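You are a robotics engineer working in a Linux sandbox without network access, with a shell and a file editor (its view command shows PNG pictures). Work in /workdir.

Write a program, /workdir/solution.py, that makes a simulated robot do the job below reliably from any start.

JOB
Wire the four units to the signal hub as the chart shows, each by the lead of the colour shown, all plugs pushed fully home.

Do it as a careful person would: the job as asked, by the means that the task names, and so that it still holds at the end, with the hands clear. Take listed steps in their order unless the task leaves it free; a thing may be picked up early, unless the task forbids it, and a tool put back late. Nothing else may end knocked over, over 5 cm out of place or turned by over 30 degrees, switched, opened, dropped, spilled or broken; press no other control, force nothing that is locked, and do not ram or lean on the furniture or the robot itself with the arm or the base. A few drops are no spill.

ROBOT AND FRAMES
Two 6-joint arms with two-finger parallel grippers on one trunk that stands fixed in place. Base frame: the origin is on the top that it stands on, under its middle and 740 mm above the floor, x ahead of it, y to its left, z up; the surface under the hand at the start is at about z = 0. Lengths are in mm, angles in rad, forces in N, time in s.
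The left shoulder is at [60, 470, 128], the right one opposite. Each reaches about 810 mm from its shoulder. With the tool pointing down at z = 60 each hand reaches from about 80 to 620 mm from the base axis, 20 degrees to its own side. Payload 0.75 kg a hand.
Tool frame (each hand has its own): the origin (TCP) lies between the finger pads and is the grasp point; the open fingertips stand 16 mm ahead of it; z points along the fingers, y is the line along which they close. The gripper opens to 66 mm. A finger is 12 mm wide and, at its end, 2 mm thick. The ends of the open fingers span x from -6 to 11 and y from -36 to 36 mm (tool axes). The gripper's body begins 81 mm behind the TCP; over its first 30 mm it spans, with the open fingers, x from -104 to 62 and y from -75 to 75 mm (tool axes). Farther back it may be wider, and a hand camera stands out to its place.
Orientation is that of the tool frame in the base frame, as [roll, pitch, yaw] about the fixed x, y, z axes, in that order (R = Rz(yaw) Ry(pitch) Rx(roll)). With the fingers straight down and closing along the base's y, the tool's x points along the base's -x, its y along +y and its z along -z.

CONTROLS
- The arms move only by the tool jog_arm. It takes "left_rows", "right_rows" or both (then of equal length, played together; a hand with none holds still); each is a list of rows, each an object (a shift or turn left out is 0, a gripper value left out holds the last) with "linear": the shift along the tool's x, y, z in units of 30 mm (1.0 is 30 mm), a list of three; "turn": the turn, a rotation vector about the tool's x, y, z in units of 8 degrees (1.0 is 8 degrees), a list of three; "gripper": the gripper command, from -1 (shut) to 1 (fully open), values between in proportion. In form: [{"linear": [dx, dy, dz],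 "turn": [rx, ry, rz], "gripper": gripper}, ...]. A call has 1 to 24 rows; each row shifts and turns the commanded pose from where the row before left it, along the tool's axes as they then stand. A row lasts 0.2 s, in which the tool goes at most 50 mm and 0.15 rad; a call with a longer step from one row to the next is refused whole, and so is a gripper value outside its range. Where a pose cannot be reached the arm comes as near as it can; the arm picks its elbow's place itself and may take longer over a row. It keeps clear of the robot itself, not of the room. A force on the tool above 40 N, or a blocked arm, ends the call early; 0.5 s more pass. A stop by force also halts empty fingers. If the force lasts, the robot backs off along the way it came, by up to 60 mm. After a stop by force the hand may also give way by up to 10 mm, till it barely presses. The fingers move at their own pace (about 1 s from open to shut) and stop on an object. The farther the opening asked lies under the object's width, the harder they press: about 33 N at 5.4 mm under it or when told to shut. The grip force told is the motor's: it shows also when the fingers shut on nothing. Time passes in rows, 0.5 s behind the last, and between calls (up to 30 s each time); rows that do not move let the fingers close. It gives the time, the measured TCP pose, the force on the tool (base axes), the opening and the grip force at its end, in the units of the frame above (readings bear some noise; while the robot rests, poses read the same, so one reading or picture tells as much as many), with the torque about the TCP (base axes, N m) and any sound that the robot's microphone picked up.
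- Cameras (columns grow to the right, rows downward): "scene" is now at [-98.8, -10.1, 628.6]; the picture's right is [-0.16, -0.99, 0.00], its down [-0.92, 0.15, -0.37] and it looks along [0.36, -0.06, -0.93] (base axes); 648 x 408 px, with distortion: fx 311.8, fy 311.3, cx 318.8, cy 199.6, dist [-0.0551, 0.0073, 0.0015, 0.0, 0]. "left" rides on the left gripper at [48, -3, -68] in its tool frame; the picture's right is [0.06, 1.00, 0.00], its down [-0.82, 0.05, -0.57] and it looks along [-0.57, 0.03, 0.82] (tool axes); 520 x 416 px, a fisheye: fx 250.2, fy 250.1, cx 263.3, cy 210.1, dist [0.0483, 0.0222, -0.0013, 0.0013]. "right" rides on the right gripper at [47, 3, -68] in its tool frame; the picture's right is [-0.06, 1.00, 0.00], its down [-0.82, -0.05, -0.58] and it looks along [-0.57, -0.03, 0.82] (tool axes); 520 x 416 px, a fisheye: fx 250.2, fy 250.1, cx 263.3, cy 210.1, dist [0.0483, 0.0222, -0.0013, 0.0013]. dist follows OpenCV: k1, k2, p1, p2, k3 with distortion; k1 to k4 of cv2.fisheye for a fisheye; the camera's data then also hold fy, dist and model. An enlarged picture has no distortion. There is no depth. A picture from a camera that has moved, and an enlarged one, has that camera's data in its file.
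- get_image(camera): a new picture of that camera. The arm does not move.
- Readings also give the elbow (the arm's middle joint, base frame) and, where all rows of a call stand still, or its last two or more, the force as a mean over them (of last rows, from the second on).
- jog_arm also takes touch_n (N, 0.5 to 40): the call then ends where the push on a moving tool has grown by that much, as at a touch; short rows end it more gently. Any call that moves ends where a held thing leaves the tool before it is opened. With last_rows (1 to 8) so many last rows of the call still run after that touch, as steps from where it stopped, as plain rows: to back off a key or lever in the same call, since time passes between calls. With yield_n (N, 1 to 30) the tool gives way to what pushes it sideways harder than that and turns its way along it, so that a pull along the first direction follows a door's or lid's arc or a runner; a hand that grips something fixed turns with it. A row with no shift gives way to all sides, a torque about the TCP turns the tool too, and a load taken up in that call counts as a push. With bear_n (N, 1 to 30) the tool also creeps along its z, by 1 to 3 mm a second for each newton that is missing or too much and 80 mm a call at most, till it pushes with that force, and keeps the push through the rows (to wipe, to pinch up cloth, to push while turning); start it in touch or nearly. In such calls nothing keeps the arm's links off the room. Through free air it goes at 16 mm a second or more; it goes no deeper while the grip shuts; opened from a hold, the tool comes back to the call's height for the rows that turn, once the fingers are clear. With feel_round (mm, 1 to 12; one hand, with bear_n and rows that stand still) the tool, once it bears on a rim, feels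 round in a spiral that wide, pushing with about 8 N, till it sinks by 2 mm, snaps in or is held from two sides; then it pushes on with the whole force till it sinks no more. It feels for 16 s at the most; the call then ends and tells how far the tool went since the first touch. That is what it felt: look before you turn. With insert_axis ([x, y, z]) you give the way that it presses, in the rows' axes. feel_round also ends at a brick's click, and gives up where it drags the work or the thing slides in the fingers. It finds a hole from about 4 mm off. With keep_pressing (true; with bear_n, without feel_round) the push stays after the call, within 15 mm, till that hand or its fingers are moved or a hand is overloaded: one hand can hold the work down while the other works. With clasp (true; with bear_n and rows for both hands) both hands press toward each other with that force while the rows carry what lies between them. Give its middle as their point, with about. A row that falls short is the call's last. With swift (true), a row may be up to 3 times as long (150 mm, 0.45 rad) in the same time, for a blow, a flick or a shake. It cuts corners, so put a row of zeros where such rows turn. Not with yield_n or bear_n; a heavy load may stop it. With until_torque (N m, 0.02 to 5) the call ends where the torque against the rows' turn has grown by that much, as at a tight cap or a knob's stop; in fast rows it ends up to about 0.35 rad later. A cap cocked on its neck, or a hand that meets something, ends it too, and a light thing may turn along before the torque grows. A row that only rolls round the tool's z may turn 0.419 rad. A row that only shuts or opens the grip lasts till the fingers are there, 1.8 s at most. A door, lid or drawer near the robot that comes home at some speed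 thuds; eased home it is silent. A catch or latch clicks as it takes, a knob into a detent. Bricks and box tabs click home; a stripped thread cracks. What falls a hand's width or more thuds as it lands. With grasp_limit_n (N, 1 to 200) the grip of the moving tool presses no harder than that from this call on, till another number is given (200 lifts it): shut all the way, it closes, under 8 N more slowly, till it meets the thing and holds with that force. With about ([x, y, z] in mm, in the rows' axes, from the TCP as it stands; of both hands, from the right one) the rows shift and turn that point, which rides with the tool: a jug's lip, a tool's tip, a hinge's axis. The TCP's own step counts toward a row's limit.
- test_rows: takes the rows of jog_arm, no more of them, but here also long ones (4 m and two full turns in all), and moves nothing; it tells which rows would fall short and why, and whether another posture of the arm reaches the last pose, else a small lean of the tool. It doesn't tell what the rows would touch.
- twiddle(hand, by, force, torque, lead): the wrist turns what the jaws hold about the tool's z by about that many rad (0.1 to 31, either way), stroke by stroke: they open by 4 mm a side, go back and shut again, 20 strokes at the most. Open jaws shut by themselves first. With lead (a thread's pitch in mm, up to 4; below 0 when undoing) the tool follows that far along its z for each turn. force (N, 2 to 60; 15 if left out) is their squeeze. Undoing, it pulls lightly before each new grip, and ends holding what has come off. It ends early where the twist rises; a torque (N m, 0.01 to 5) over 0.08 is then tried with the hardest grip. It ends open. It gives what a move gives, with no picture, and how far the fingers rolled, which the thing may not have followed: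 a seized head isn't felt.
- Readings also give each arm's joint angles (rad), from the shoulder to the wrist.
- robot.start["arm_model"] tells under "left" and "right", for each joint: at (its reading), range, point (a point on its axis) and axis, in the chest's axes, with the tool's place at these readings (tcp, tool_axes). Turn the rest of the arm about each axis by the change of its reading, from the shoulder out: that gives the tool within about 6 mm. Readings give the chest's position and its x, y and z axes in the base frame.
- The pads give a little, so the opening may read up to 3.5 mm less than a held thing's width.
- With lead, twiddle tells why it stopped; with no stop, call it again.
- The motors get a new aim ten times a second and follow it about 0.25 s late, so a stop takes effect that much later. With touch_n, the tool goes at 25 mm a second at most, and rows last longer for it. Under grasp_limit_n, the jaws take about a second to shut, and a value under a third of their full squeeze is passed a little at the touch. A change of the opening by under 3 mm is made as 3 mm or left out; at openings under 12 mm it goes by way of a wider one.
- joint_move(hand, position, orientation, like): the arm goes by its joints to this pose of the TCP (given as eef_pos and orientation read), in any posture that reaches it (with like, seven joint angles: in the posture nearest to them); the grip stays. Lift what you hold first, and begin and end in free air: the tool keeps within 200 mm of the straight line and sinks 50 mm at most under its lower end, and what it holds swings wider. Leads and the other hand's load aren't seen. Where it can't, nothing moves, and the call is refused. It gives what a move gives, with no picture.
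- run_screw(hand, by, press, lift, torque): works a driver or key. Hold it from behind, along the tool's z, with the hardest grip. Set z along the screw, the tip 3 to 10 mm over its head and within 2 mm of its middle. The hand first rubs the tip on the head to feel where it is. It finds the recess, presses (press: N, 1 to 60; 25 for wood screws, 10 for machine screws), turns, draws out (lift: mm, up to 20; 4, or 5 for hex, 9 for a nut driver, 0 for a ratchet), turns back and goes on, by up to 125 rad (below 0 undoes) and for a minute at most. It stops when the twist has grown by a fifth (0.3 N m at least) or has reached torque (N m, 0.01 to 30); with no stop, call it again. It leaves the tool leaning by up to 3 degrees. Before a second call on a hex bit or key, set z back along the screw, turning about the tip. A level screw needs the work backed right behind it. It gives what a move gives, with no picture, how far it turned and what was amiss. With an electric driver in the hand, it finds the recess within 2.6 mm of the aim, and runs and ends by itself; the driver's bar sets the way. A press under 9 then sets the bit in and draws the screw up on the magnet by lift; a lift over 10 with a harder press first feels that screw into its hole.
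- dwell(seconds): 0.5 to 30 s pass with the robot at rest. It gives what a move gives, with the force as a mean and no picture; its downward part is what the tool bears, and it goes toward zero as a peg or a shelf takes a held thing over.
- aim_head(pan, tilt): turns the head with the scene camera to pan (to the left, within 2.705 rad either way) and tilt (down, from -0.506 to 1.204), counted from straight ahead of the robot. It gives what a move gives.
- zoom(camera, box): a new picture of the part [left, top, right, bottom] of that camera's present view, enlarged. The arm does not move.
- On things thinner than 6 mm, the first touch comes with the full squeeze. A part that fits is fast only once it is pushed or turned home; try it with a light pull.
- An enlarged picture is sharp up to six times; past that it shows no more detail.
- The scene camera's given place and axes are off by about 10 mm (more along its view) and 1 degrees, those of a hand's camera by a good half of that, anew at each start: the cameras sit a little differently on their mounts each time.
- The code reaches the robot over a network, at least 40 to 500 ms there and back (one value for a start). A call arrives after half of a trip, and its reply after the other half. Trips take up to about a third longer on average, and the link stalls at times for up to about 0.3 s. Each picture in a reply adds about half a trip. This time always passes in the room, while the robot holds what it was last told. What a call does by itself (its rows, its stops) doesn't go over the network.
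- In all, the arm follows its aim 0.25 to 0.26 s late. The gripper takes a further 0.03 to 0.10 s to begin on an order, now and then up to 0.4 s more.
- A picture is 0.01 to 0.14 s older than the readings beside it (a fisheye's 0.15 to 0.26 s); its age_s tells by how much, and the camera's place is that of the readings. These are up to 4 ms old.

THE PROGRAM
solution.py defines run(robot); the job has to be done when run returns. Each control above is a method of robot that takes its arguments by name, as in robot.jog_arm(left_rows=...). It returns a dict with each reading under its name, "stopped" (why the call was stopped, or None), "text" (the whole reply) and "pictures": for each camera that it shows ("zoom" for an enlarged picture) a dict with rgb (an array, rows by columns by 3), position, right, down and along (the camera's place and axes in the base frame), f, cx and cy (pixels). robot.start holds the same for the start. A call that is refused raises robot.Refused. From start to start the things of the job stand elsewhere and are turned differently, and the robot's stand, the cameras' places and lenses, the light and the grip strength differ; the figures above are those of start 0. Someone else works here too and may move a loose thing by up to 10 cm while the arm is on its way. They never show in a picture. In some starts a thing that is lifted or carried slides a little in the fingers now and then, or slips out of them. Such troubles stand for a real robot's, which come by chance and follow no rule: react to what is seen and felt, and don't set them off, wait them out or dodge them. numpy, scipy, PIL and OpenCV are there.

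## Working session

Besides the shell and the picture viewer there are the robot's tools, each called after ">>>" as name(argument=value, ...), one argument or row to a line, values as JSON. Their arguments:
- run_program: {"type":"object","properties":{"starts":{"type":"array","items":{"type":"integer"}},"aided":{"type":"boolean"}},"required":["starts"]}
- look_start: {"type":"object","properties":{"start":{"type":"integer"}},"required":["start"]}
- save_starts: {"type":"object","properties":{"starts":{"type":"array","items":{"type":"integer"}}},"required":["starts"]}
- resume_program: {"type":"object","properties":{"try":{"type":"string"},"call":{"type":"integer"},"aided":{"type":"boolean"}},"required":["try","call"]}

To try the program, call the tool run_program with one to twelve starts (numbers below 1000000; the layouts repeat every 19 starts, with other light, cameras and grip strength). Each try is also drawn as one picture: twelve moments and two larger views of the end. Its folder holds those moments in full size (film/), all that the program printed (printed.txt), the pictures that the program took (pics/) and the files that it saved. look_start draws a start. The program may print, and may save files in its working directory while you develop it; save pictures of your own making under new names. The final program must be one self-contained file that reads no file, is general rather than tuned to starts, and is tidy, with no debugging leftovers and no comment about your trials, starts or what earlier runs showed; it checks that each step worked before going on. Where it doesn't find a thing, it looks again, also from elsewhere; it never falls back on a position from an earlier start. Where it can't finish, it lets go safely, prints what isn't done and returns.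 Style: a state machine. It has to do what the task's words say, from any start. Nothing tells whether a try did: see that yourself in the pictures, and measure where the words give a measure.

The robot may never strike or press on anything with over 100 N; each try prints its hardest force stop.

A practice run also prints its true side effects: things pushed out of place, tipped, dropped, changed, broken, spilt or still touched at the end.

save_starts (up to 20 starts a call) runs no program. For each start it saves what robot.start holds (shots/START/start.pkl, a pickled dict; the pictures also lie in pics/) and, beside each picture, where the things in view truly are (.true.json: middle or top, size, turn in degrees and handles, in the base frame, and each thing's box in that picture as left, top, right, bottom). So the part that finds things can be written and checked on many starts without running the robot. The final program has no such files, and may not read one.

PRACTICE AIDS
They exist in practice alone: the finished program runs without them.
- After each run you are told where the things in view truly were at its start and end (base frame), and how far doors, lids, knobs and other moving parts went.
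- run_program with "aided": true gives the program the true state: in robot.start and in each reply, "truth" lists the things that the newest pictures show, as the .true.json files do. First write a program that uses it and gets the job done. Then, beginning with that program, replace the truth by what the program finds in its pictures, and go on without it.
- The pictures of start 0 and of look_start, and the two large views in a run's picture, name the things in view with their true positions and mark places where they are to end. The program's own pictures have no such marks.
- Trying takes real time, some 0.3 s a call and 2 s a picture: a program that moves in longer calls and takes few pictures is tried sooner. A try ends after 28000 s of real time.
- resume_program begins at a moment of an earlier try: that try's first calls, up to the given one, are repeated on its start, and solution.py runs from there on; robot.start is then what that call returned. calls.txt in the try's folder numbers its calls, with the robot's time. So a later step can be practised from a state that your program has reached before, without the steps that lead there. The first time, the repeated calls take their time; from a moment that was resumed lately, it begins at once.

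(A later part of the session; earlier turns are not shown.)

```bash
cd /workdir && cat src/e_arm.py src/f_cal.py
```

```text
# ---------------------------------------------------------------- the arms

HOLD = np.array([0.0, 0.0, 12.0])  # where the middle of a held handle lies in the tool's frame


class Setback(Exception):
    """A step did not work out; the job goes on from a fresh look at the table."""


class Arm:
    """One arm with its gripper and camera.

    Poses are true ones: the offsets of the joints' readings and of the camera's mount are allowed for.
    The joints trail their aim, so `aim` and `q` (what is read) are kept apart.
    """

    JOINTS = [0, 1, 3, 4, 5, 6]
    STIFFNESS = np.array([68.0, 250.0, 250.0, 58.0, 115.0, 60.0]) * 1e3
    FULL_WIDTH = 66.0

    def __init__(self, robot, hand):
        self.robot, self.hand, self.side = robot, hand, SIDE[hand]
        start = robot.start
        model = start["arm_model"][hand]
        chest = Pose(start["chest position"])
        self.home = np.array(model["at"])[self.JOINTS]
        self.limits = np.array(model["range"])[self.JOINTS]
        self.pivots = chest.point(np.array(model["point"])[self.JOINTS])
        self.axes = np.array([unit(model["axis"][joint]) for joint in self.JOINTS])
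        self.tool = Pose(chest.point(model["tcp"]), Rotation.from_matrix(np.transpose(model["tool_axes"])).as_matrix())
        self.offsets = np.zeros(6)
        self.mount = Pose()
        self.snapped = False
        self.take(start)
        self.aim = self.q.copy()
        lens = View(start["pictures"][hand])
        self.lens = lens.placed(self.read.inverse().times(lens))

    def take(self, reply):
        self.read = Pose(reply[f"{self.hand}_eef_pos"],
                         Rotation.from_euler("xyz", reply[f"{self.hand}_orientation"]).as_matrix())
        self.q = self.solve(self.read, np.array(reply[f"{self.hand}_joint angles"])[self.JOINTS])
        self.width = reply[f"{self.hand}_width"]
        self.force = np.array(reply[f"{self.hand}_wrist_force"])
        self.snapped = self.snapped or "snap" in reply["text"]
        self.reply = reply

    @property
    def pose(self):
        return self.forward(self.q + self.offsets)

    @property
    def camera(self):
        return self.pose.times(self.lens).times(self.mount)

    def chain(self, q):
        """The tool's pose, and the pivots and axes of the joints."""
        link, pivots, axes = Pose(), [], []
        for pivot, axis, angle in zip(self.pivots, self.axes, q - self.home):
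            pivots.append(link.point(pivot))
            axes.append(link.R @ axis)
            spin = turn(axis, angle)
            link = link.times(Pose(pivot - spin @ pivot, spin))
        return link.times(self.tool), np.array(pivots), np.array(axes)

    def forward(self, q):
        return self.chain(q)[0]

    def solve(self, pose, q):
        q = np.array(q, float)
        for _ in range(60):
            tool, pivots, axes = self.chain(q)
            error = np.r_[pose.p - tool.p, rotvec(pose.R @ tool.R.T)]
            step = np.linalg.lstsq(np.vstack([np.cross(axes, tool.p - pivots).T, axes.T]), error, rcond=None)[0]
            q += step * min(1.0, 0.4 / (np.abs(step).max() + 1e-12))
            if np.abs(step).max() < 1e-5:
                break
        return q

    def joints_for(self, pose, spare=0.0):
        """The readings at which the tool is at a pose, or None if that leaves less than `spare` of the reach."""
        wrist = pose.point(self.tool.local(self.pivots[4]))
        reach = np.linalg.norm(np.diff(self.pivots[[1, 2, 4]], axis=0), axis=1).sum()
        if np.linalg.norm(wrist - self.pivots[1]) > reach - 8.0 - spare:
            return None
        seed = self.home.copy()
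        swing = wrap(yaw_of(wrist - self.pivots[1]) - yaw_of(self.pivots[4] - self.pivots[1]))
        seed[0] += swing * self.axes[0, 2]
        seed[5] += wrap(yaw_of(pose.R[:, 1]) - yaw_of(self.tool.R[:, 1]) - swing) * self.axes[5, 2]
        q = wrap(self.solve(pose, seed) - self.offsets)
        inside = np.all((q > self.limits[:, 0] + 0.03) & (q < self.limits[:, 1] - 0.03))
        return q if inside and np.linalg.norm(self.forward(q + self.offsets).p - pose.p) < 0.5 else None

    def within_reach(self, pose):
        """The pose or, if that is too far out, the same drawn in towards the shoulder."""
        inwards = unit((self.pivots[1] - pose.p) * [1, 1, 0])
        nearer = (pose.shifted(way * inwards) for way in range(0, 160, 5))
        return next((near for near in nearer if self.joints_for(near, 4.0) is not None), pose)

    def target(self, pose):
        q = self.joints_for(pose)
        if q is None:
            raise Setback(f"the {self.hand} arm cannot reach {pose.p.round()}")
        return q

    def rows(self, start, end, step):
        """Rows that take the tool on a straight line from one set of readings to another."""
        first, last = self.forward(start), self.forward(end)
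        axes = [self.forward(q).R for q in np.linspace(start, end, 9)]
        swing = 8 * max(np.linalg.norm(rotvec(a.T @ b)) for a, b in zip(axes, axes[1:]))
        count = max(int(np.ceil(max(np.linalg.norm(last.p - first.p) / step, swing / 0.12))), 1)
        axes = [self.forward(q).R for q in np.linspace(start, end, count + 1)]
        return [{"linear": ((last.p - first.p) @ a / count / 30.0).tolist(),
                 "turn": (rotvec(a.T @ b) / np.radians(8.0)).tolist()} for a, b in zip(axes, axes[1:])]

    def jog(self, rows):
        """Play rows; False if the robot stopped them."""
        for first in range(0, len(rows), 24):
            self.take(self.robot.jog_arm(**{f"{self.hand}_rows": rows[first:first + 24]}))
            log_reply(self)  # dev
            if self.reply["stopped"]:
                self.aim = self.q.copy()
                return False
        return True

    def send(self, aim, step=30.0):
        rows = self.rows(self.aim, aim, step)
        self.aim = aim
        return self.jog(rows)

    def move(self, *poses, step=30.0):
        """Go through poses in free air."""
        aims = [self.aim] + [self.target(pose) for pose in poses]
        rows = [row for start, end in zip(aims, aims[1:]) for row in self.rows(start, end, step)]
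        self.aim = aims[-1]
        arrived = self.jog(rows)
        if not arrived or np.abs(self.aim - self.q).max() > 0.08:
            self.aim = self.q.copy()
            raise Setback(f"the {self.hand} arm was held up on its way")

    def lag(self, q):
        """How far the aim must lead before the joints start to turn up, and to turn down."""
        stretch = np.linalg.norm((self.forward(q).p - self.pivots[1])[:2])
        lift = 0.008 + 0.013 * np.clip((stretch - 330.0) / 200.0, 0.0, 1.3)
        up = np.array([0.002, 0.004, 0.006, 0.004, 0.001, 0.002])
        return up, -np.array([0.003, lift, 0.006, 0.001, 0.003, 0.004])

    def step_to(self, pose, most=0.04):
        """One correction towards a pose, with the joints' lag allowed for."""
        target = self.target(pose)
        error, lead = target - self.q, self.aim - self.q
        up, down = self.lag(target)
        lead = np.where(error > 0.002, np.maximum(lead, up), np.where(error < -0.002, np.minimum(lead, down), lead))
        return self.send(target + np.clip(lead, -most, most), 15.0)

    def settle(self, pose, within, point=(0.0, 0.0, 0.0), tries=8):
        """Correct until a point of the tool is that near its place; tells whether it is."""
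        for count in range(tries + 1):
            miss = self.pose.point(point) - pose.point(point)
            close = np.all(np.abs(miss) < within) and np.linalg.norm(rotvec(self.pose.R @ pose.R.T)) < 0.025
            if close or count == tries or not self.step_to(pose):
                log("settle", count, miss)  # dev
                return close

    def give(self, force, point):
        """How far the aim must lead for the tool to push with a force at a point."""
        _, pivots, axes = self.chain(self.q + self.offsets)
        return np.cross(axes, point - pivots) @ force / self.STIFFNESS

    def grip(self, width):
        self.jog([{"gripper": 2.0 * width / self.FULL_WIDTH - 1.0}, {}, {}])

    def picture(self, box=None):
        """A picture of the hand's camera at rest, enlarged on a box if one is given."""
        self.take(self.robot.dwell(seconds=0.5))
        reply = self.robot.get_image(camera=self.hand) if box is None else self.robot.zoom(camera=self.hand, box=box)
        return View(next(iter(reply["pictures"].values()))).placed(self.camera)

    def look(self, points):
        """An enlarged picture of some points."""
        return self.picture(self.lens.placed(self.camera).box(points))


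class Stroke:
    """A straight move into or out of a socket in small steps. `at` gives the tool's pose for a depth along the way."""

    MOST_FORCE = 28.0

    def __init__(self, arm, at, way):
        self.arm, self.at, self.way = arm, at, way
        here = arm.target(at(self.depth))
        self.lead = np.where(arm.target(at(self.depth + 1.0)) > here, *arm.lag(here))

    @property
    def depth(self):
        return (self.arm.pose.point(HOLD) - self.at(0.0).point(HOLD)) @ self.way

    def step(self, length, force=0.0, steering=0.0):
        """Go on by a length, steering back to the line; tells how far the tool got."""
        arm, before = self.arm, self.depth
        aim = arm.target(self.at(before + length)) + self.lead + arm.give(force * self.way, arm.pose.point(HOLD))
        arm.send(aim, 6.0)
        log("step %.1f F%.1f" % (length, force), "%.1f" % self.depth, ((arm.pose.point(HOLD) - self.at(self.depth).point(HOLD)) @ frame(self.way, [0, 1, 0]))[1:], arm.force)  # dev
        up, down = arm.lag(arm.q)
        self.lead = np.clip(self.lead + steering * (arm.target(self.at(self.depth)) - arm.q), down - 0.008, up + 0.008)
        return self.depth - before

    def advance(self, depth, length):
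        """Go through free air to a depth."""
        for _ in range(12):
            if self.depth < depth - 0.7:
                self.step(np.clip(depth - self.depth, 1.5, length), steering=0.6)

    def enter(self):
        """Feel the pin into the mouth with a light push; tells whether it went in."""
        self.advance(-1.0, 2.0)
        force = 0.0
        while self.depth < 7.0 and force < 12.0:
            if self.step(1.8, force, steering=0.4) < 0.6:
                force += np.clip(force, 0.5, 2.0)
        return self.depth > 6.0

    def drive(self, depth, done=lambda: False):
        """Go on with growing force until that is done or a depth is reached, then ease off."""
        arm, force = self.arm, 2.0
        while not done() and force <= self.MOST_FORCE and self.depth < depth:
            if self.step(2.0, force) < 1.5:
                force += np.clip(36.0 - np.linalg.norm(arm.force), 1.0, 3.0)
            if arm.reply["stopped"]:
                return
        arm.send(arm.q + self.lead / 2, 12.0)

    def push_home(self):
        """Tells whether the plug snapped home."""
        self.arm.snapped = False
        self.drive(PIN_LENGTH + 7.0, lambda: self.arm.snapped)
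        return self.arm.snapped

    def back_off(self):
        for _ in range(3):
            self.arm.step_to(self.at(self.depth - 4.0))


# ---------------------------------------------------------------- calibration on the sockets

class Rig(Pose):
    """The row of boxes. Its x points into the sockets; `spread` holds their y: the hub's four, then the units'."""

    def __init__(self, x, y, yaw, *units):
        super().__init__([x, y, 0.0], turn(UP, yaw))
        self.figures = np.array([x, y, yaw, *units])
        self.yaw = yaw
        self.inward = self.R[:, 0]
        self.spread = np.r_[HUB_PITCH * np.array([1.5, 0.5, -0.5, -1.5]), units]
        self.sockets = self.point([[0.0, y, SOCKET_HEIGHT] for y in self.spread])

    @classmethod
    def through(cls, hub, units):
        along = unit(units[0] - units[-1])
        scale = 3 * HUB_PITCH / np.linalg.norm(hub[0] - hub[-1])
        return cls(*hub.mean(0)[:2], yaw_of(along) - np.pi / 2, *((units - hub.mean(0)) @ along * scale))


def sight_sockets(view, sockets, doubt):
    """Which sockets a picture shows where, as (indices, rays in the camera's frame), if its axes are off by `doubt`."""
    spots = dark_spots(view.rgb, 3.0, 26.0)
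    if not spots:
        return [], []
    rays = view.rays([spot[0] for spot in spots])
    ranges = np.linalg.norm(sockets - view.p, axis=1)
    expected = (sockets - view.p) / ranges[:, None]
    size = np.array([spot[1] for spot in spots])[:, None] * ranges / (2 * SOCKET_RADIUS * view.focal[0])
    possible = (rays @ expected.T > np.cos(doubt)) & (size > 0.7) & (size < 1.5)
    best, pairs = 0.0, []
    for (a, i), (b, j) in itertools.combinations_with_replacement(np.argwhere(possible), 2):
        if (a == b) != (i == j):
            continue
        spin = Rotation.align_vectors(expected[sorted({i, j})], rays[[a] if a == b else [a, b] if i < j else [b, a]])[0]
        off = np.where(possible, np.arccos(np.clip(spin.apply(rays) @ expected.T, -1, 1)), np.inf)
        matched = [(off[:, k].argmin(), k) for k in range(len(sockets)) if off[:, k].min() < 0.025]
        score = sum(1 - off[pair] / 0.05 for pair in matched) - 0.7 * spin.magnitude() / doubt
        if score > best:
            best, pairs = score, matched
    return [k for _, k in pairs], rays[[a for a, _ in pairs]] @ view.R


class Calibration:
    """Finds the rig's place, the offsets of the joints' readings and the cameras' mounts from sightings."""

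    RIG_DOUBT = np.array([15.0, 15.0, 0.02, 6.0, 6.0, 6.0, 6.0])
    ARM_DOUBT = np.array([0.02, 0.02, 0.02, 0.05, 0.05, 0.05, 4.0, 4.0, 4.0, 0.008, 0.008, 0.008])

    def __init__(self, arms, rig):
        self.arms, self.rig = arms, rig
        self.first = np.r_[rig.figures, np.zeros(12 * len(arms))]
        self.doubt = np.r_[self.RIG_DOUBT, np.tile(self.ARM_DOUBT, len(arms))]
        self.x = np.zeros(len(self.first))
        self.sightings = {arm: [] for arm in arms}
        self.tips = {}

    def adopt(self, x):
        figures = self.first + x * self.doubt
        self.rig = Rig(*figures[:7])
        for arm, own in zip(self.arms, figures[7:].reshape(-1, 12)):
            arm.offsets, arm.mount = own[:6], nudge(own[6:])

    def misses(self, arm):
        """For each sighting of an arm the angles between the rays seen and expected."""
        camera = arm.lens.times(arm.mount)
        return [bearings(arm.forward(q + arm.offsets).times(camera), self.rig.sockets[indices]) - rays
                for q, indices, rays in self.sightings[arm]]

    def misfit(self, x):
        self.adopt(x)
        parts = [miss.ravel() / 0.002 for arm in self.arms for miss in self.misses(arm)]
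        parts += [(bearings(arm.lens.times(arm.mount), fingertips(arm.FULL_WIDTH)) - rays).ravel() / 0.001
                  for arm, rays in self.tips.items()]
        parts = np.concatenate(parts)
        return np.r_[x, parts / (1 + (parts / 2) ** 2) ** 0.25]

    def fit(self):
        self.x = least_squares(self.misfit, self.x, ftol=1e-3, max_nfev=25).x
        self.adopt(self.x)

    def agreeing(self, arm):
        """How many of an arm's sightings the fit explains."""
        return sum(np.abs(miss).max() < 0.008 for miss in self.misses(arm))


def bearings(camera, points):
    local = camera.local(points)
    return local / np.linalg.norm(local, axis=1)[:, None]


def head_correction(view, rays, sockets):
    """The move of the head's camera, in its own frame, that puts its rays through the sockets."""
    doubt = np.array([8.0, 8.0, 12.0, 0.015, 0.015, 0.015])

    def misfit(x):
        return np.r_[x, (bearings(view.times(nudge(x * doubt)), sockets) - rays).ravel() / 0.001]

    return nudge(least_squares(misfit, np.zeros(6), loss="soft_l1").x * doubt)
```

```bash
cd /workdir && cat src/g_plan.py src/h_job.py
```

```text
# ---------------------------------------------------------------- planning

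TILT = 22.0
REACH_SPARE = 22.0
CABLE_HOLD = 55.0  # a cable is handled as if a plug lay this far ahead of the fingers


@dataclass(frozen=True)
class Grasp:
    """How the hand meets a plug: angles in degrees, and how far ahead of the handle's middle the fingers close."""
    tilt: float = TILT
    roll: float = 0.0
    skew: float = 0.0
    ahead: float = 0.0

    @property
    def opening(self):
        return (32.0 if self.ahead == -CABLE_HOLD else 25.0) + 0.3 * abs(self.skew)

    @property
    def awkwardness(self):
        return abs(self.tilt - TILT) / 12 + abs(self.roll) / 14 + abs(self.skew) / 18 + max(self.ahead, 0) / 8 + min(abs(self.ahead), 12) / 12

    def pose(self, plug):
        lean = hand_pose(np.zeros(3), *np.radians([self.skew, self.tilt, self.roll]))
        axes = frame(plug.axis, np.cross(UP, plug.axis)) @ lean.R
        return Pose(plug.centre + self.ahead * plug.axis - axes @ (HOLD + [0.0, 0.0, abs(self.roll) / 8]), axes)

    def held(self, colour):
        """Where the plug should lie in the tool's frame once the fingers have shut on it."""
        axis = direction(np.pi, np.radians(self.tilt))
        return Plug(colour, HOLD - self.ahead * axis, axis)


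GRASPS = [Grasp(*way) for way in itertools.product((TILT, 32.0, 12.0), (0.0, 13.0, -13.0),
                                                   (0.0, 15.0, -15.0, 30.0, -30.0), (0.0, -7.0, 5.0, -12.0, 11.0))]
CABLE_GRASPS = [Grasp(tilt, roll, 0.0, -CABLE_HOLD) for tilt in (12.0, -8.0, 30.0) for roll in (0.0, 13.0, -13.0)]


@dataclass
class Task:
    """A plug to take to a socket or, where that cannot be done at once, to a free spot."""
    arm: Arm
    plug: Plug
    grasp: Grasp = Grasp()
    socket: int = None
    spot: Plug = None
    held: Plug = None  # how the plug lies in the tool's frame while it is off the table
    measured: bool = False
    setbacks: int = 0

    @property
    def by_cable(self):
        return self.grasp in CABLE_GRASPS


def pose_putting(held, tip, axis):
    """The pose of the tool at which a held plug has its tip at a place and points along an axis."""
    axes = frame(axis, np.cross(UP, axis)) @ frame(held.axis, [0.0, 1.0, 0.0]).T
    return Pose(tip - axes @ held.tip, axes)


def gripper_points(opening):
    """Points on the fingers, the rail, the camera with its bracket, and the wrist, in the tool's frame."""
    points = []
    for z in np.linspace(16, -69, 9):
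        x, y = np.interp(-z, [-16, 59], [6, 28]), opening / 2 + np.interp(-z, [-16, 34, 69], [2, 24, 27])
        points += itertools.product((-x, 0, x), (-y, y), [z])
    points += itertools.product((-35, 0, 30), np.linspace(-76, 76, 9), (-69, -106))
    points += itertools.product([62], (-16, 16), (-59, -85))
    points += itertools.product((-65, -110), (-28, 0, 28), (-88, -138))
    points += itertools.product((-40, 0, 40), (-40, 0, 40), (-150, -200, -240))
    return np.array(points, float)


class Planner:
    """Picks the next plug, the hand and grasp for it, and where it goes."""

    def __init__(self, arms, rig, table, plugs, filled, misses):
        self.arms, self.rig, self.table, self.plugs, self.misses = arms, rig, table, plugs, misses
        boxes = [([0, -102, 0], [75, 102, 66])]
        for y in rig.spread[4:]:
            boxes += [([0, y - 42, 0], [70, y + 42, 66]), ([10, y - 38, 0], [70, y + 38, 135])]
        boxes += [([-55, rig.spread[socket] - 9, 0], [0, rig.spread[socket] + 9, 43]) for socket in filled]
        pole = rig.local(np.zeros(3))
        boxes += [(pole - [50, 50, 0], pole + [48, 50, 45]), (pole - [120, 30, 0], pole + [30, 30, 700])]
        for arm in arms:
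            foot = rig.local(arm.pivots[0] * [1, 1, 0])
            boxes.append((foot - [95, 95, 0], foot + [95, 95, 190]))
        self.low, self.high = np.array(boxes, float).transpose(1, 0, 2)

    def clearance(self, pose, opening):
        points = self.rig.local(pose.point(gripper_points(opening)))[:, None]
        return np.linalg.norm(np.maximum(np.maximum(self.low - points, points - self.high), 0), axis=2).min()

    def fits(self, arm, plug, grasp, spare=5.0):
        pose = grasp.pose(plug)
        return self.clearance(pose, grasp.opening) > 6.0 and all(
            arm.joints_for(pose.shifted(height * UP), spare) is not None for height in (0.0, 70.0))

    def reaches(self, arm, socket):
        seated = Plug("", self.rig.sockets[socket] - HANDLE_LENGTH / 2 * self.rig.inward, self.rig.inward)
        return arm.joints_for(Grasp().pose(seated), REACH_SPARE) is not None

    def room_behind(self, task, pose, most):
        """How far, up to `most`, the hand can draw a plug back along the table and then lift it."""
        for way in np.linspace(most, 0.0, 7):
            back = pose.shifted(-way * task.plug.axis)
            if self.clearance(back, 15.0) > 6.0 and task.arm.joints_for(back.shifted(70 * UP), 4.0) is not None:
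                return way
        return 0.0

    def cable_ahead(self, plug):
        """Whether a cable lies over the front of a plug, or close to it."""
        things = self.table.coloured.copy()
        handle = self.table.pixels(plug.surface(-18.0, 19.0, HANDLE_RADIUS + 2)).round().astype(np.int32)
        cv2.fillConvexPoly(things, cv2.convexHull(handle), 0.0)
        things = np.maximum(things, self.table.coloured - self.table.masks[plug.colour])
        yaw = np.array([yaw_of(plug.axis)])
        return self.table.share(things, [plug.centre], yaw, np.arange(4, 56), np.arange(-5, 6)).item() > 0.03

    def crowding(self, image, plug, grasp, aside):
        """The share of the ground at some distances beside the fingers' middle that things take up."""
        yaw = np.array([yaw_of(plug.axis) + np.radians(grasp.skew)])
        middle = plug.centre + (grasp.ahead - 1.0) * plug.axis
        return self.table.share(image, [middle], yaw, np.linspace(-9, 9, 10), np.r_[aside, -aside]).item()

    def missed(self, arm, plug, grasp):
        """How much the earlier misses at about the same place count against a grasp."""
        place = grasp.pose(plug).p
        return sum(1.0 + (miss.arm is arm and miss.grasp == grasp) for miss in self.misses
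                   if miss.plug.colour == plug.colour and np.linalg.norm(miss.grasp.pose(miss.plug).p - place) < 15)

    def best_grasp(self, arm, plug, grasps):
        """The cost of the best of some grasps with an arm, how much is in its way, and that grasp; or None."""
        if np.linalg.norm((plug.centre - arm.pivots[1])[:2]) > 760:
            return None
        things = self.table.clutter(self.plugs, plug if grasps is GRASPS else None)
        cables = self.table.coloured - self.table.masks[plug.colour]
        options = []
        for grasp in grasps:
            in_way = (10 * self.crowding(things, plug, grasp, np.linspace(10, grasp.opening / 2 + 6, 5))
                      + 20 * self.crowding(cables, plug, grasp, np.array([1.0, 3.0, 5.0, 7.0])))
            options.append((grasp.awkwardness + in_way + self.missed(arm, plug, grasp), in_way, grasp))
        options.sort(key=lambda option: option[0])
        return next((option for option in options if self.fits(arm, plug, option[2])), None)

    def free_spot(self, task, taker):
        """A clear place where the task's arm can lay its plug and another arm can take it; or None."""
        things = self.table.clutter([other for other in self.plugs if other is not task.plug], task.plug)
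        things -= 0.6 * self.table.masks[task.plug.colour] * things
        options = []
        for back, y, yaw in itertools.product(range(90, 330, 15), range(-210, 211, 15), range(-80, 81, 20)):
            spot = Plug(task.plug.colour, self.rig.point([-back, y, HANDLE_RADIUS]), direction(np.radians(yaw)))
            wrist = spot.centre[1] - 70 * spot.axis[1]
            if spot.centre[0] > 110 and (abs(wrist) < 85 or (taker is task.arm and wrist * taker.side > 0)):
                centres, yaws = [spot.centre], np.array([yaw_of(spot.axis)])
                under = self.table.share(things, centres, yaws, np.arange(-30, 48, 3), np.arange(-21, 22, 3)).item()
                around = self.table.share(things, centres, yaws, np.arange(-60, 70, 4), np.arange(-48, 49, 4)).item()
                swing = abs(wrap(yaws[0] - yaw_of(task.plug.axis)))
                options.append((40 * under + 20 * around + 0.7 * swing + abs(back - 140) / 200, spot))
        options.sort(key=lambda option: option[0])
        laying = Grasp(task.grasp.tilt, ahead=task.grasp.ahead)
        return next((spot for _, spot in options if self.clearance(laying.pose(spot), 25.0) > 25.0
                     and self.fits(task.arm, spot, laying, 25.0) and self.fits(taker, spot, Grasp(), 25.0)), None)

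    def taker(self, socket):
        """The arm that is nearer to a socket."""
        return max(self.arms, key=lambda arm: arm.side * self.rig.sockets[socket][1])

    def first_task(self, options, socket):
        """Of (cost, task) pairs the cheapest task that has a socket or gets a spot; or None."""
        for _, task in sorted(options, key=lambda option: option[0]):
            if task.socket is None:
                task.spot = self.free_spot(task, self.taker(socket))
            if task.socket is not None or task.spot is not None:
                return task
        return None

    def by_handle(self, colour, socket, most_in_way):
        """The task that brings a plug of a colour to a socket, or nearer to it; or None."""
        options = []
        for plug, arm in itertools.product(self.plugs, self.arms):
            option = self.best_grasp(arm, plug, GRASPS) if plug.colour == colour else None
            if option is not None and option[1] < most_in_way:
                direct = self.reaches(arm, socket) and option[2].ahead < 8.0
                cost = option[0] - self.rig.local(plug.centre)[0] / 80 + 3.0 * (not direct)
                log("  option", plug.colour, plug.centre[:2], arm.hand, option, direct, cost)  # dev
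                options.append((cost, Task(arm, plug, option[2], socket if direct else None)))
        return self.first_task(options, socket)

    def by_cable(self, colour, socket, seat):
        """The task that draws a buried or cornered plug into the open by its cable; or None."""
        ends = [plug.centre for plug in self.plugs if plug.colour == colour] or [self.table.far_end(colour, seat)]
        options = []
        for end in (end for end in ends if end is not None):
            for (way, place, towards), arm in itertools.product(self.table.cable_holds(colour, end), self.arms):
                plug = Plug(colour, place + CABLE_HOLD * towards + UP, towards)
                option = self.best_grasp(arm, plug, CABLE_GRASPS)
                if option is not None:
                    near_seat = np.linalg.norm(place - seat) < 150
                    options.append((option[0] + 2 * option[1] + way / 40 + 4 * near_seat, Task(arm, plug, option[2])))
        return self.first_task(options, socket)

    def lead_order(self, open_sockets):
        """The colours still to be wired: a begun lead first, upper ones before lower, and those near the rig early."""
        waiting = [colour for colour, sockets in open_sockets.items() if sockets]

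        def rank(colour):
            places = [self.rig.local(plug.centre) for plug in self.plugs if plug.colour == colour]
            covered = any(self.table.lies_over(other, colour) for other in waiting if other != colour)
            crossing = any(place[1] * self.rig.spread[open_sockets[colour][0]] < 0 for place in places)
            return len(open_sockets[colour]), covered, min((-place[0] for place in places), default=500) + 50 * crossing

        return sorted(waiting, key=rank)


# ---------------------------------------------------------------- the job

MOST_ROUNDS = 48
MOST_SETBACKS = 30
AIM_BELOW = 1.0  # a held pin is seen that much lower than it is
HEAD_AIMS = [(0.0, 0.98), (0.0, 0.85), (0.15, 1.05), (-0.15, 0.92)]

# Where a hand looks at the sockets from: before the faces, to its own side, height, yaw to that side, tilt (degrees).
CALIBRATION_VIEWS = [(150, 110, 125, -22, 28), (140, 60, 115, 0, 30), (150, 210, 135, -45, 15), (160, 270, 110, 0, 30),
                     (130, 350, 95, -35, 22), (70, 335, 80, 0, 22), (70, 205, 80, 0, 22), (120, 170, 85, 25, 22),
                     (110, 80, 80, -25, 22), (80, 30, 80, 0, 22)]


class Job:
    def __init__(self, robot):
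        self.robot = robot
        self.arms = [Arm(robot, hand) for hand in SIDE]
        self.head = None
        self.head_fix = Pose()
        self.head_sockets = None
        self.rig = None
        self.wanted = {}  # socket -> colour
        self.entered = set()  # sockets with a pin in them
        self.home = set()  # sockets whose plug has snapped home
        self.pressed = Counter()  # socket -> tries at a plug that is part way in
        self.planner = None
        self.task = None
        self.misses = []  # the tasks that failed since a plug last went home
        self.rounds = 0

    # ---- looking with the head

    def park(self, arm):
        arm.move(hand_pose([230.0, arm.side * 430.0, 280.0]), step=40.0)

    def aim_head(self, pan, tilt):
        self.robot.aim_head(pan=pan, tilt=tilt)
        self.robot.dwell(seconds=0.5)
        self.head = View(self.robot.get_image(camera="scene")["pictures"]["scene"])

    def head_view(self, points):
        """An enlarged picture of these points from the head."""
        place = self.head.times(self.head_fix)
        reply = self.robot.zoom(camera="scene", box=self.head.placed(place).box(points))
        return View(reply["pictures"]["zoom"]).placed(place)

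    def read_rig(self):
        """The sockets as the head sees them, and the colour that the chart asks for in each; or None."""
        tiles = [[[x, y + dy, SOCKET_HEIGHT] for x in (250, 510) for dy in (-180, 180)] for y in (-300, 0, 300)]
        found = pick_sockets([place for tile in tiles for place in socket_candidates(self.head_view(tile))])
        if found is None:
            return None
        sockets, rig = np.vstack(found), Rig.through(*found)
        labels = []
        for index, place in enumerate(sockets):
            view = self.head_view([place + rig.R @ [0, y, z] for y in (-50, 50) for z in (-10, 35)])
            labels.append(socket_label(view, place, rig.inward, 14 if index < 4 else 40))
        for half, far in ((290, 190), (380, 290)):
            chart = rig.point([[x, y, z] for y in (-half, half) for x, z in ((90, 10), (far, 230))])
            words = chart_words(self.head_view(chart).rgb)
            if words is not None:
                units = match_print([name for name, _ in words.values()], labels[4:])
                ports = match_print([letter for _, letter in words.values()], labels[:4])
                if units is not None and ports is not None:
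                    return sockets, rig, dict(zip([*map(int, ports), *(4 + int(u) for u in units)], 2 * list(words)))
        return None

    def map_table(self):
        """Maps at the height of lying plugs and of seated ones."""
        tiles = [[[x, y, 0.0] for x in (20, self.rig.p[0] + 20) for y in ys] for ys in ((-420, 20), (-20, 420))]
        views = [self.head_view(tile) for tile in tiles]
        return TableMap(views, self.rig, HANDLE_RADIUS), TableMap(views, self.rig, SOCKET_HEIGHT)

    def search_table(self):
        """A map from the hands' cameras, for a plug that the head does not find."""
        views = []
        for arm in self.arms:
            for y in (330.0, 110.0):
                arm.move(arm.within_reach(hand_pose([self.rig.p[0] - 40.0, arm.side * y, 200.0])))
                view = arm.picture()
                corners = [[x, arm.side * y + aside, 0.0] for x in (60.0, self.rig.p[0]) for aside in (-120, 120)]
                views += [view, arm.look(corners)]
            self.park(arm)
        return TableMap(views[::2] + views[1::2], self.rig, HANDLE_RADIUS)

    # ---- states

    def survey(self):
        """Find the sockets and read the chart."""
        self.head_fix = Pose()
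        for arm in self.arms:
            self.park(arm)
        for pan, tilt in HEAD_AIMS:
            self.aim_head(pan, tilt)
            reading = self.read_rig()
            if reading is not None:
                self.head_sockets, self.rig, self.wanted = reading
                log("rig", self.rig.figures, self.wanted)  # dev
                return self.calibrate
        print("The sockets or the chart cannot be made out.")
        return None

    def calibrate(self):
        """Look at the sockets with each hand from several places, to learn where the hands really are."""
        calibration = Calibration(self.arms, self.rig)
        for arm in self.arms:
            finger_box = arm.lens.box([[6.0, y, z] for y in (-50, 50) for z in (-10, 40)])
            fingers = [arm.picture(finger_box).placed(arm.lens)]
            for count, (back, side, height, yaw, tilt) in enumerate(CALIBRATION_VIEWS):
                rig = calibration.rig
                pose = hand_pose(rig.point([-back, arm.side * side, height]), rig.yaw + arm.side * np.radians(yaw),
                                 np.radians(tilt))
                if arm.joints_for(pose) is None:
                    continue
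                arm.move(pose)
                view = arm.picture()
                known = len(calibration.sightings[arm]) > 0
                indices, rays = sight_sockets(view, rig.sockets, 0.1 if known else 0.25)
                if len(indices) >= (1 if known else 4):
                    calibration.sightings[arm].append((arm.q, indices, rays))
                    calibration.fit()
                if count % 2 == 0:
                    fingers.append(arm.picture(finger_box).placed(arm.lens))
            rays = fingertip_rays(fingers, arm.FULL_WIDTH)
            if rays is None or not calibration.sightings[arm]:
                raise Setback(f"the {arm.hand} camera does not show its fingers and the sockets")
            calibration.tips[arm] = rays @ arm.lens.R
            calibration.fit()
            if calibration.agreeing(arm) < 5:
                raise Setback(f"the {arm.hand} camera's views of the sockets do not agree")
            self.park(arm)
        for arm in self.arms:  # dev
            log("cal", arm.hand, arm.offsets * 1e3, arm.mount.p, rotvec(arm.mount.R) * 1e3, [(len(m), round(float(np.abs(m).max()) * 1e3, 1)) for m in calibration.misses(arm)])  # dev
        self.rig = calibration.rig
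        self.head_fix = head_correction(self.head, bearings(self.head, self.head_sockets), self.rig.sockets)
        log("rig", self.rig.figures, np.degrees(self.rig.yaw), "head", self.head_fix.p, rotvec(self.head_fix.R) * 1e3)  # dev
        return self.choose
```

```bash
cd /workdir && cat src/i_steps.py; cat dev.py summ.py
```

```text
    def check_sockets(self, strip):
        """The plugs that are in sockets, by socket; those that have come loose are struck off."""
        depths = {socket: strip.depth_in(self.rig.sockets[socket], self.rig.inward, self.wanted[socket])
                  for socket in self.entered if socket in self.home or self.pressed[socket] < 3}
        log("ROUND", self.rounds, "home", sorted(self.home), depths)  # dev
        self.entered = {socket for socket, depth in depths.items() if depth is not None}
        self.home = {socket for socket in self.home & self.entered if depths[socket] > PIN_LENGTH - 7}
        inward = self.rig.inward
        return {socket: Plug(self.wanted[socket], self.rig.sockets[socket] + (depths[socket] - TIP_AHEAD) * inward, inward)
                for socket in self.entered}

    def plan_on(self, table, seated, open_sockets):
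        """A planner for the free plugs on a map."""
        known = [plug.centre for plug in seated.values()]
        plugs = [plug for colour in HUES for plug in table.plugs(colour, known)[:len(open_sockets[colour])]]
        return Planner(self.arms, self.rig, table, plugs, self.entered, self.misses)

    def choose(self):
        """Look at the table and decide what to do next."""
        self.rounds += 1
        self.task = None
        checkpoint(self)  # dev
        table, strip = self.map_table()
        keep("map", table.rgb)  # dev
        seated = self.check_sockets(strip)
        if len(self.home) == len(self.wanted) or self.rounds > MOST_ROUNDS:
            return None
        open_sockets = {colour: [socket for socket in sorted(self.wanted, reverse=True)
                                 if self.wanted[socket] == colour and socket not in self.entered] for colour in HUES}
        self.planner = self.plan_on(table, seated, open_sockets)
        for socket in self.entered - self.home:
            self.task = Task(self.planner.taker(socket), seated[socket], socket=socket)
            self.pressed[socket] += 1
            return self.press if self.pressed[socket] == 1 else self.unplug
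        for colour in self.planner.lead_order(open_sockets):
            if all(plug.colour != colour for plug in self.planner.plugs):
                second_look = self.plan_on(self.search_table(), seated, open_sockets)
                self.planner.plugs += [plug for plug in second_look.plugs if plug.colour == colour]
            self.task = self.task_for(colour, open_sockets[colour][0], seated)
            if self.task is not None:
                log("TASK", self.task.arm.hand, self.task.plug, self.task.grasp, self.task.socket, self.task.spot)  # dev
                return self.pick
        print("No plug that is left can be taken.")
        return None

    def task_for(self, colour, socket, seated):
        """Take a plug by its handle; if that is buried or was missed twice, draw it out by its cable first."""
        seat = next((plug.centre for plug in seated.values() if plug.colour == colour), self.rig.point([200, 0, 0]))
        missed = sum(miss.plug.colour == colour for miss in self.misses)
        task = self.planner.by_handle(colour, socket, 4.0) if missed % 3 < 2 else None
        return task or self.planner.by_cable(colour, socket, seat) or self.planner.by_handle(colour, socket, np.inf)

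    def see_lying(self, guess):
        """Where a plug that is not held really is, and whether a cable lies across its pin."""
        view = self.task.arm.look(guess.surface(-40.0, TIP_AHEAD, 18.0))
        keep("lying", view, guess)  # dev
        plug = fit_plug(view, guess)
        if plug is None or not boot_behind(view, plug):
            raise Setback(f"the {guess.colour} plug does not show where it was seen")
        log("lying", plug.centre, np.degrees(yaw_of(plug.axis)), np.degrees(plug.axis[2]), "moved", plug.centre - guess.centre)  # dev
        return plug, pin_covered(view, plug)

    def check_grip(self):
        width = self.task.arm.width
        if not (1.5 < width < 6.5 if self.task.by_cable else 11.5 < width < 15.5):
            self.task.held = None if width < 1.5 else self.task.held
            raise Setback(f"the fingers are {width} mm apart and do not hold what they should")

    def see_held(self, also=np.zeros((0, 3))):
        """Measure anew how the plug lies in the fingers; gives the picture."""
        arm, task = self.task.arm, self.task
        view = arm.look(np.vstack([task.held.carried(arm.pose).surface(-28.0, TIP_AHEAD + 4, 13.0), also]))
        keep("held", view, task.held.carried(arm.pose))  # dev
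        self.check_grip()
        plug = fit_plug(view, task.held.carried(arm.pose), held=True)
        if plug is not None:
            task.held, task.measured = plug.carried(arm.pose.inverse()), True
            log("held", task.held.centre, task.held.tip, np.degrees(np.arcsin(task.held.axis[2])))  # dev
        return view

    def hover(self, pose):
        """Come down from above to a pose in free air."""
        arm = self.task.arm
        arm.move(arm.within_reach(pose.shifted(100 * UP)), arm.within_reach(pose))

    def pick(self):
        """Take hold of a plug or its cable, draw it out from under other cables, and lift it."""
        task = self.task
        arm, grasp, plug = task.arm, task.grasp, task.plug
        arm.grip(grasp.opening)
        self.hover(grasp.pose(plug).shifted(45 * UP - 12 * plug.axis))
        covered = task.by_cable or self.planner.cable_ahead(plug)
        if not task.by_cable:
            plug, _ = self.see_lying(plug)
            arm.settle(grasp.pose(plug).shifted(20 * UP), 2.0, tries=4)
            plug, crossed = self.see_lying(plug)
            covered = covered or crossed
        pose = grasp.pose(plug)
        arm.settle(pose.shifted(10 * UP), 1.5, tries=5)
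        arm.settle(pose, [2.0, 2.0, 1.0], tries=4)
        arm.grip(0.0)
        log("grip", arm.width, covered)  # dev
        self.check_grip()
        task.held = grasp.held(plug.colour)
        if covered:
            back = self.planner.room_behind(task, pose, 60.0)
            pose = pose.shifted(8 * UP - back * task.plug.axis)
            arm.move(pose, step=12.0)
        arm.move(pose.shifted(60 * UP), step=20.0)
        return self.lay_down if task.socket is None else self.insert

    def carry(self, pose):
        """Take what is held out to the open strip between the pole and the rig, then to a pose."""
        arm = self.task.arm
        place = self.rig.local(arm.pose.p)[0]
        shift = np.clip(place, 140.0 - self.rig.p[0], -110.0) - place
        detour = [arm.within_reach(arm.pose.shifted(shift * self.rig.inward))] if abs(shift) > 10 else []
        arm.move(*detour, arm.within_reach(pose), step=20.0)
        self.check_grip()

    def lay_down(self):
        """Put the plug on its spot."""
        task = self.task

        def over_spot(height):
            return task.arm.within_reach(pose_putting(task.held, task.spot.tip + height * UP, task.spot.axis))

        self.carry(over_spot(60.0))
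        if not task.by_cable:
            self.see_held()
        task.arm.settle(over_spot(15.0), 3.0, tries=3)
        task.arm.settle(over_spot(0.5), [4.0, 4.0, 1.5], tries=3)
        return self.withdraw

    def insert(self):
        """Bring the pin into its socket by sight, then push the plug home."""
        arm, task, inward = self.task.arm, self.task, self.rig.inward
        socket = self.rig.sockets[task.socket]

        def at(depth, height=0.0):
            return pose_putting(task.held, socket + depth * inward + height * UP, inward)

        def look(also=np.zeros((0, 3))):
            view = self.see_held(also)
            if task.measured and pin_covered(view, task.held.carried(arm.pose)):
                raise Setback("a cable rides on the pin")
            return view

        look()
        self.carry(at(-65.0, 40.0))
        look()
        if not task.measured:
            raise Setback("the held plug cannot be made out")
        if arm.joints_for(at(PIN_LENGTH + 8.0)) is None or self.planner.clearance(at(PIN_LENGTH - 4.0), 15.0) < 2.0:
            raise Setback("the plug lies badly in the fingers")
        arm.move(at(-34.0, 25.0), step=15.0)
        for _ in range(4):
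            arm.settle(at(-24.0, 5.0), 3.0, tries=2)
            stroke = Stroke(arm, at, inward)
            for gap in (16.0, 8.0):
                stroke.advance(-gap, 3.0)
                view = look(ring(socket, inward, 9.0))
                keep("socket", view, socket, inward, task.held.carried(arm.pose))  # dev
                found = fit_socket(view, socket, inward, task.held.carried(arm.pose))
                log("socket moved", found is not None and (found - socket) @ self.rig.R)  # dev
                socket = socket if found is None else found - AIM_BELOW * UP
            if stroke.enter():
                self.see_held()
                plug = task.held.carried(arm.pose)
                mouth = plug.centre + plug.axis * ((socket - plug.centre) @ inward / (plug.axis @ inward))
                log("BIAS", arm.hand, task.plug.colour, task.socket, (mouth - socket) @ self.rig.R, np.degrees(plug.axis @ self.rig.R), stroke.depth)  # dev
                if np.linalg.norm(mouth - socket) < 3.0 and stroke.depth > 5.0:
                    socket = mouth
                    self.entered.add(task.socket)
                    self.pressed[task.socket] = 0
                    return self.seat(stroke)
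            stroke.back_off()
        raise Setback("the pin does not find the socket")

    def seat(self, stroke):
        if stroke.push_home():
            self.home.add(self.task.socket)
            self.misses.clear()
        return self.withdraw

    def take_seated(self, grasp):
        """Shut the fingers on a plug that is part way in; gives the tool's pose for each depth of the pin."""
        arm, inward = self.task.arm, self.rig.inward
        arm.grip(grasp.opening)
        self.hover(grasp.pose(self.task.plug).shifted(35 * UP - 10 * inward))
        plug, _ = self.see_lying(self.task.plug)
        arm.settle(grasp.pose(plug).shifted(15 * UP - 2 * inward), 1.5, tries=4)
        arm.settle(grasp.pose(plug), 1.2, tries=5)
        arm.grip(0.0)
        log("boot", arm.width)  # dev
        pose, start = arm.pose, (plug.tip - self.rig.sockets[self.task.socket]) @ inward
        return lambda depth: pose.shifted((depth - start) * inward)

    def press(self):
        """Push a plug that is part way in home, from behind its handle."""
        at = self.take_seated(Grasp(ahead=-25.5))
        return self.seat(Stroke(self.task.arm, at, self.rig.inward))

    def unplug(self):
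        """Pull out a plug that will not go home and lay it down, to start afresh."""
        task = self.task
        task.grasp = Grasp(ahead=-4.0)
        at = self.take_seated(task.grasp)
        self.check_grip()
        stroke = Stroke(task.arm, lambda out: at(-out), -self.rig.inward)
        stroke.drive(5.0)
        if stroke.depth < 0.0:
            raise Setback("the plug does not come out")
        self.entered.discard(task.socket)
        task.held = task.grasp.held(task.plug.colour)
        return self.put_away

    def put_away(self):
        """Back away from the rig with the held plug and find a spot for it."""
        task, arm = self.task, self.task.arm
        back = min(-70.0 - self.rig.local(task.held.carried(arm.pose).tip)[0], 0.0) * self.rig.inward
        rise = max(70.0 - arm.pose.p[2], 0.0) * UP
        arm.move(arm.within_reach(arm.pose.shifted(back + 0.2 * rise)),
                 arm.within_reach(arm.pose.shifted(back + rise)), step=15.0)
        task.spot = self.planner.free_spot(task, arm)
        return self.set_down if task.spot is None else self.lay_down

    def set_down(self):
        """Lower what is held to the table where it is."""
        arm = self.task.arm
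        if self.rig.local(arm.pose.p)[0] < -60.0:
            arm.settle(arm.pose.shifted((18.0 - arm.pose.point(HOLD)[2]) * UP), 4.0, tries=3)
        return self.withdraw

    def clear(self, arm):
        """Let go, rise, and leave the head's view."""
        arm.grip(max(26.0, arm.width))
        if arm.pose.p[2] < 150.0:
            above = arm.within_reach(arm.pose.shifted(50 * UP - 8 * self.rig.inward))
            place = self.rig.local(above.p)[0]
            shift = np.clip(place, 140.0 - self.rig.p[0], -90.0) - place
            arm.move(above, arm.within_reach(above.shifted(shift * self.rig.inward + 70 * UP)), step=20.0)
        self.park(arm)

    def withdraw(self):
        self.task.held = None
        self.clear(self.task.arm)
        return self.choose

    def recover(self):
        """After a setback: put down what is held, clear the hand, and look afresh."""
        task = self.task
        if task is None:
            for arm in self.arms:
                self.clear(arm)
            return self.survey if self.planner is None else self.choose
        task.setbacks += 1
        if task.setbacks == 1:
            self.misses.append(task)
        if task.held is None or task.arm.width < 1.5 or task.socket in self.entered or task.setbacks > 2:
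            return self.withdraw
        return self.put_away if task.setbacks == 1 and task.spot is None else self.set_down

    def finish(self):
        """Leave both hands empty and clear, and tell how the job stands."""
        if self.task is not None and self.task.held is not None and self.task.socket not in self.entered:
            with contextlib.suppress(Setback, self.robot.Refused):
                self.set_down()
        for arm in self.arms:
            with contextlib.suppress(Setback, self.robot.Refused):
                self.clear(arm)
        missing = [f"the {colour} lead's {'hub' if socket < 4 else 'unit'} end" for socket, colour in self.wanted.items()
                   if socket not in self.home]
        print("All plugs are home." if self.home and not missing else f"Not done: {', '.join(missing) or 'any plug'}.")


def run(robot):
    job = Job(robot)
    state, setbacks = job.survey, 0
    state = resume(job) or state  # dev
    while state is not None and setbacks < MOST_SETBACKS:
        try:
            log("STATE", state.__name__)  # dev
            state = state()
        except (Setback, robot.Refused) as setback:
            print(f"Setback: {setback}.")
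            log("SETBACK", setback)  # dev
            state, setbacks = job.recover, setbacks + 1
    job.finish()
import pickle,sys,glob,json,time
def log(*a): pass
def keep(*a): pass
exec(''.join(open(f).read() for f in sorted(glob.glob('/workdir/src/[a-w]_*.py'))))
np.set_printoptions(precision=1,suppress=True,linewidth=170)
def loadview(path):
    d=json.load(open(path[:-4]+'.json')); d['rgb']=cv2.imread(path)[...,::-1].copy(); return View(d)

def revive(x):
    if isinstance(x,dict) and '_cls' in x:
        o=object.__new__(globals()[x['_cls']]); o.__dict__.update(x); return o
    return x
def kept(run,tag=None):
    return [tuple(revive(x) for x in e) for e in pickle.load(open(glob.glob(f'/workdir/runs/{run}')[0]+'/log.pkl','rb')) if tag is None or e[0]==tag]
# python3 summ.py runprefix -> one short account per start
import sys,glob,re
for d in sorted(glob.glob(f'/workdir/runs/{sys.argv[1]}_start*'),key=lambda d:int(d.split('start')[1])):
    out=[]; top=0; miss=0
    for l in open(d+'/out.txt'):
        m=re.match(r'\[(\d+)\] (.*)',l)
        if not m: 
            if 'Error' in l: out.append('CRASH '+l.strip())
            continue
        c,t=m.groups()
        if t.startswith('TASK'):
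            g=re.search(r"TASK (\w)\w+ Plug\(colour='(\w+)'.*Grasp\(tilt=(.*?), roll=(.*?), skew=(.*?), ahead=(.*?)\) (\w+)",t)
            v=[float(x) for x in g.groups()[2:6]]; out.append(f"| {g[1].upper()}{g[2][:3]}>{g[7][0]}"+('' if v==[22,0,0,0] else '(%d,%d,%d,%d)'%tuple(v))); top=0; miss=0
        elif t.startswith('step'): top=max(top,float(re.search(r'F([\d.]+)',t)[1]))
        elif t.startswith('BIAS'): out.append('e%d'%top); top=0
        elif t.startswith('socket moved'):
            miss+=1
            if miss>2 and miss%2: out.append('retry')
        elif 'REPLY' in t:
            if 'snap' in t and 'REPLY None' in t: out.append('snap')
            else: out.append(f'<{c}:'+('40N' if 'passed its limit' in t else t.strip()[6:70])+'>')
        elif t.startswith('SETBACK'): out.append(f'<<{c}:{t[12:42]}>>')
        elif t.startswith('STATE press'): out.append('| PRESS'); top=0
        elif t.startswith('STATE withdraw') and top: out.append('%d'%top); top=0
    last=open(d+'/printed.txt').read().strip().split('\n')[-1] if glob.glob(d+'/printed.txt') else ''
    print(d.split('_')[-1],last[:100],'\n   ',' '.join(out)[:900])
```

```bash
cd /workdir && cat t12.py raw.py show.py maps.py; timeout 300 python3 t12.py '017_start4' | cut -c1-600 | head -30
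```

```text
exec(open('dev.py').read())
last=[]
def log(*a): last.append([int(x) for x in a[2:]])
for run in sys.argv[1:]:
  for d in sorted(glob.glob('runs/'+run)):
    bad=[];cov=[];n=0;nb=[];t=time.time()
    for e in kept(d[5:]):
        if e[0] in('held','lying'):
            last.clear(); p=fit_plug(e[2],e[3],e[0]=='held'); n+=1
            if p is None: bad.append((e[1],e[0][0]))
            else:
                if pin_covered(e[2],p): cov.append(e[1])
                if e[0]=='lying' and not boot_behind(e[2],p): nb.append(e[1])
    print(d,n,'%.2fs'%((time.time()-t)/max(n,1)),'bad',bad,'covered',cov,'noboot',nb)
# python3 raw.py run tag calls... -> raw kept pictures
exec(open('/workdir/dev.py').read())
calls=[int(a) for a in sys.argv[3:]]; ims=[]
for e in kept(sys.argv[1]):
    if e[0] in sys.argv[2].split(',') and e[1] in calls:
        im=cv2.resize(np.clip(e[2].rgb*1.5,0,255).astype(np.uint8),(320,320),interpolation=cv2.INTER_AREA); cv2.putText(im,f'{e[0]} {e[1]}',(5,18),0,0.6,(255,0,255),1); ims.append(im)
while len(ims)>4 and len(ims)%4: ims.append(0*ims[0])
cv2.imwrite('/workdir/tmp/m.png',np.vstack([np.hstack(ims[i:i+4]) for i in range(0,len(ims),4)])[...,::-1])
# python3 show.py run tag[,tag] [calls...]  -> tmp/m.png with guess (green) and fit (magenta)
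exec(open('/workdir/dev.py').read())
run,tags=sys.argv[1],sys.argv[2].split(','); calls=[int(a) for a in sys.argv[3:]]
log=lambda *a: print('   ',*[round(float(x),2) if isinstance(x,(float,np.floating)) else x for x in a])
ims=[]
def draw(im,v,pts,c): cv2.polylines(im,[(Outline(v,pts).corners*16).astype(int)],True,c,1,cv2.LINE_AA,4)
for e in kept(run):
    if e[0] not in tags or (calls and e[1] not in calls): continue
    v=e[2]; im=np.ascontiguousarray(np.clip(v.rgb*1.5,0,255).astype(np.uint8))
    if isinstance(e[3],Plug):
        draw(im,v,e[3].surface(),(0,255,0)); p=fit_plug(v,e[3],e[0]=='held')
        if p: draw(im,v,p.surface(),(255,0,255)); draw(im,v,p.surface(16,TIP_AHEAD,PIN_RADIUS),(255,0,255))
    else:
        draw(im,v,ring(e[3],e[4],SOCKET_RADIUS),(0,255,0)); r=fit_socket(v,e[3],e[4],e[5])
        if r is not None: draw(im,v,ring(r,e[4],SOCKET_RADIUS),(255,0,255))
        if e[5]: draw(im,v,e[5].surface(16,TIP_AHEAD,PIN_RADIUS),(0,255,255))
    cv2.putText(im,f'{e[0]} {e[1]}',(5,18),0,0.6,(255,255,0),1); ims.append(im)
ims=ims[-8:]; cols=min(len(ims),4 if len(ims)>6 else 3)
while len(ims)%cols: ims.append(0*ims[0])
M=np.vstack([np.hstack(ims[i:i+cols]) for i in range(0,len(ims),cols)]); s=min(1,1300/M.shape[1],800/M.shape[0])
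cv2.imwrite('/workdir/tmp/m.png',cv2.resize(M,None,fx=s,fy=s,interpolation=cv2.INTER_AREA)[...,::-1])
# python3 maps.py run [rounds...] -> montage of table maps
exec(open('/workdir/dev.py').read())
ms=kept(sys.argv[1],'map'); sel=[int(a) for a in sys.argv[2:]] or range(1,len(ms)+1); ims=[]
for k in sel:
    m=ms[k-1 if k>0 else k]; im=np.ascontiguousarray(np.clip(m[2][::-1,::-1][40:540,110:930]*1.3,0,255).astype(np.uint8)); cv2.putText(im,f'{k} [{m[1]}]',(5,490),0,1.2,(255,0,255),2); ims.append(im)
cols=1 if len(ims)==1 else 2 if len(ims)<=4 else 3 if len(ims)<=12 else 4
while len(ims)%cols: ims.append(0*ims[0])
M=np.vstack([np.hstack(ims[i:i+cols]) for i in range(0,len(ims),cols)]); s=min(1,1300/M.shape[1])
cv2.imwrite('/workdir/tmp/m.png',cv2.resize(M,None,fx=s,fy=s,interpolation=cv2.INTER_AREA)[...,::-1])
runs/017_start4 92 0.26s bad [(790, 'l'), (795, 'l'), (804, 'l'), (808, 'l')] covered [935, 939] noboot []
```

```bash
cd /workdir && python3 show.py 017_start4 lying 790 795 | cut -c1-200; cp tmp/m.png tmp/m1.png; python3 raw.py 017_start4 lying,held 790 804 935 939; cp tmp/m.png tmp/m2.png; python3 raw.py 017_start2 lying,held 493 497 505; python3 -c "
import cv2,numpy as np
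a=cv2.imread('/workdir/tmp/m2.png');b=cv2.imread('/workdir/tmp/m.png')
b=np.hstack([b,np.zeros((320,a.shape[1]-b.shape[1],3),np.uint8)]);cv2.imwrite('/workdir/tmp/m.png',np.vstack([a,b]))"
```

```text
    fit green 81 81 0 54 22 5
    fit green 81 81 0 54 22 5
    fit green 81 81 0 54 23 5
    fit green 81 80 0 55 22 5
    fit green 80 80 0 55 21 5
    fit green 81 80 0 55 21 5
```

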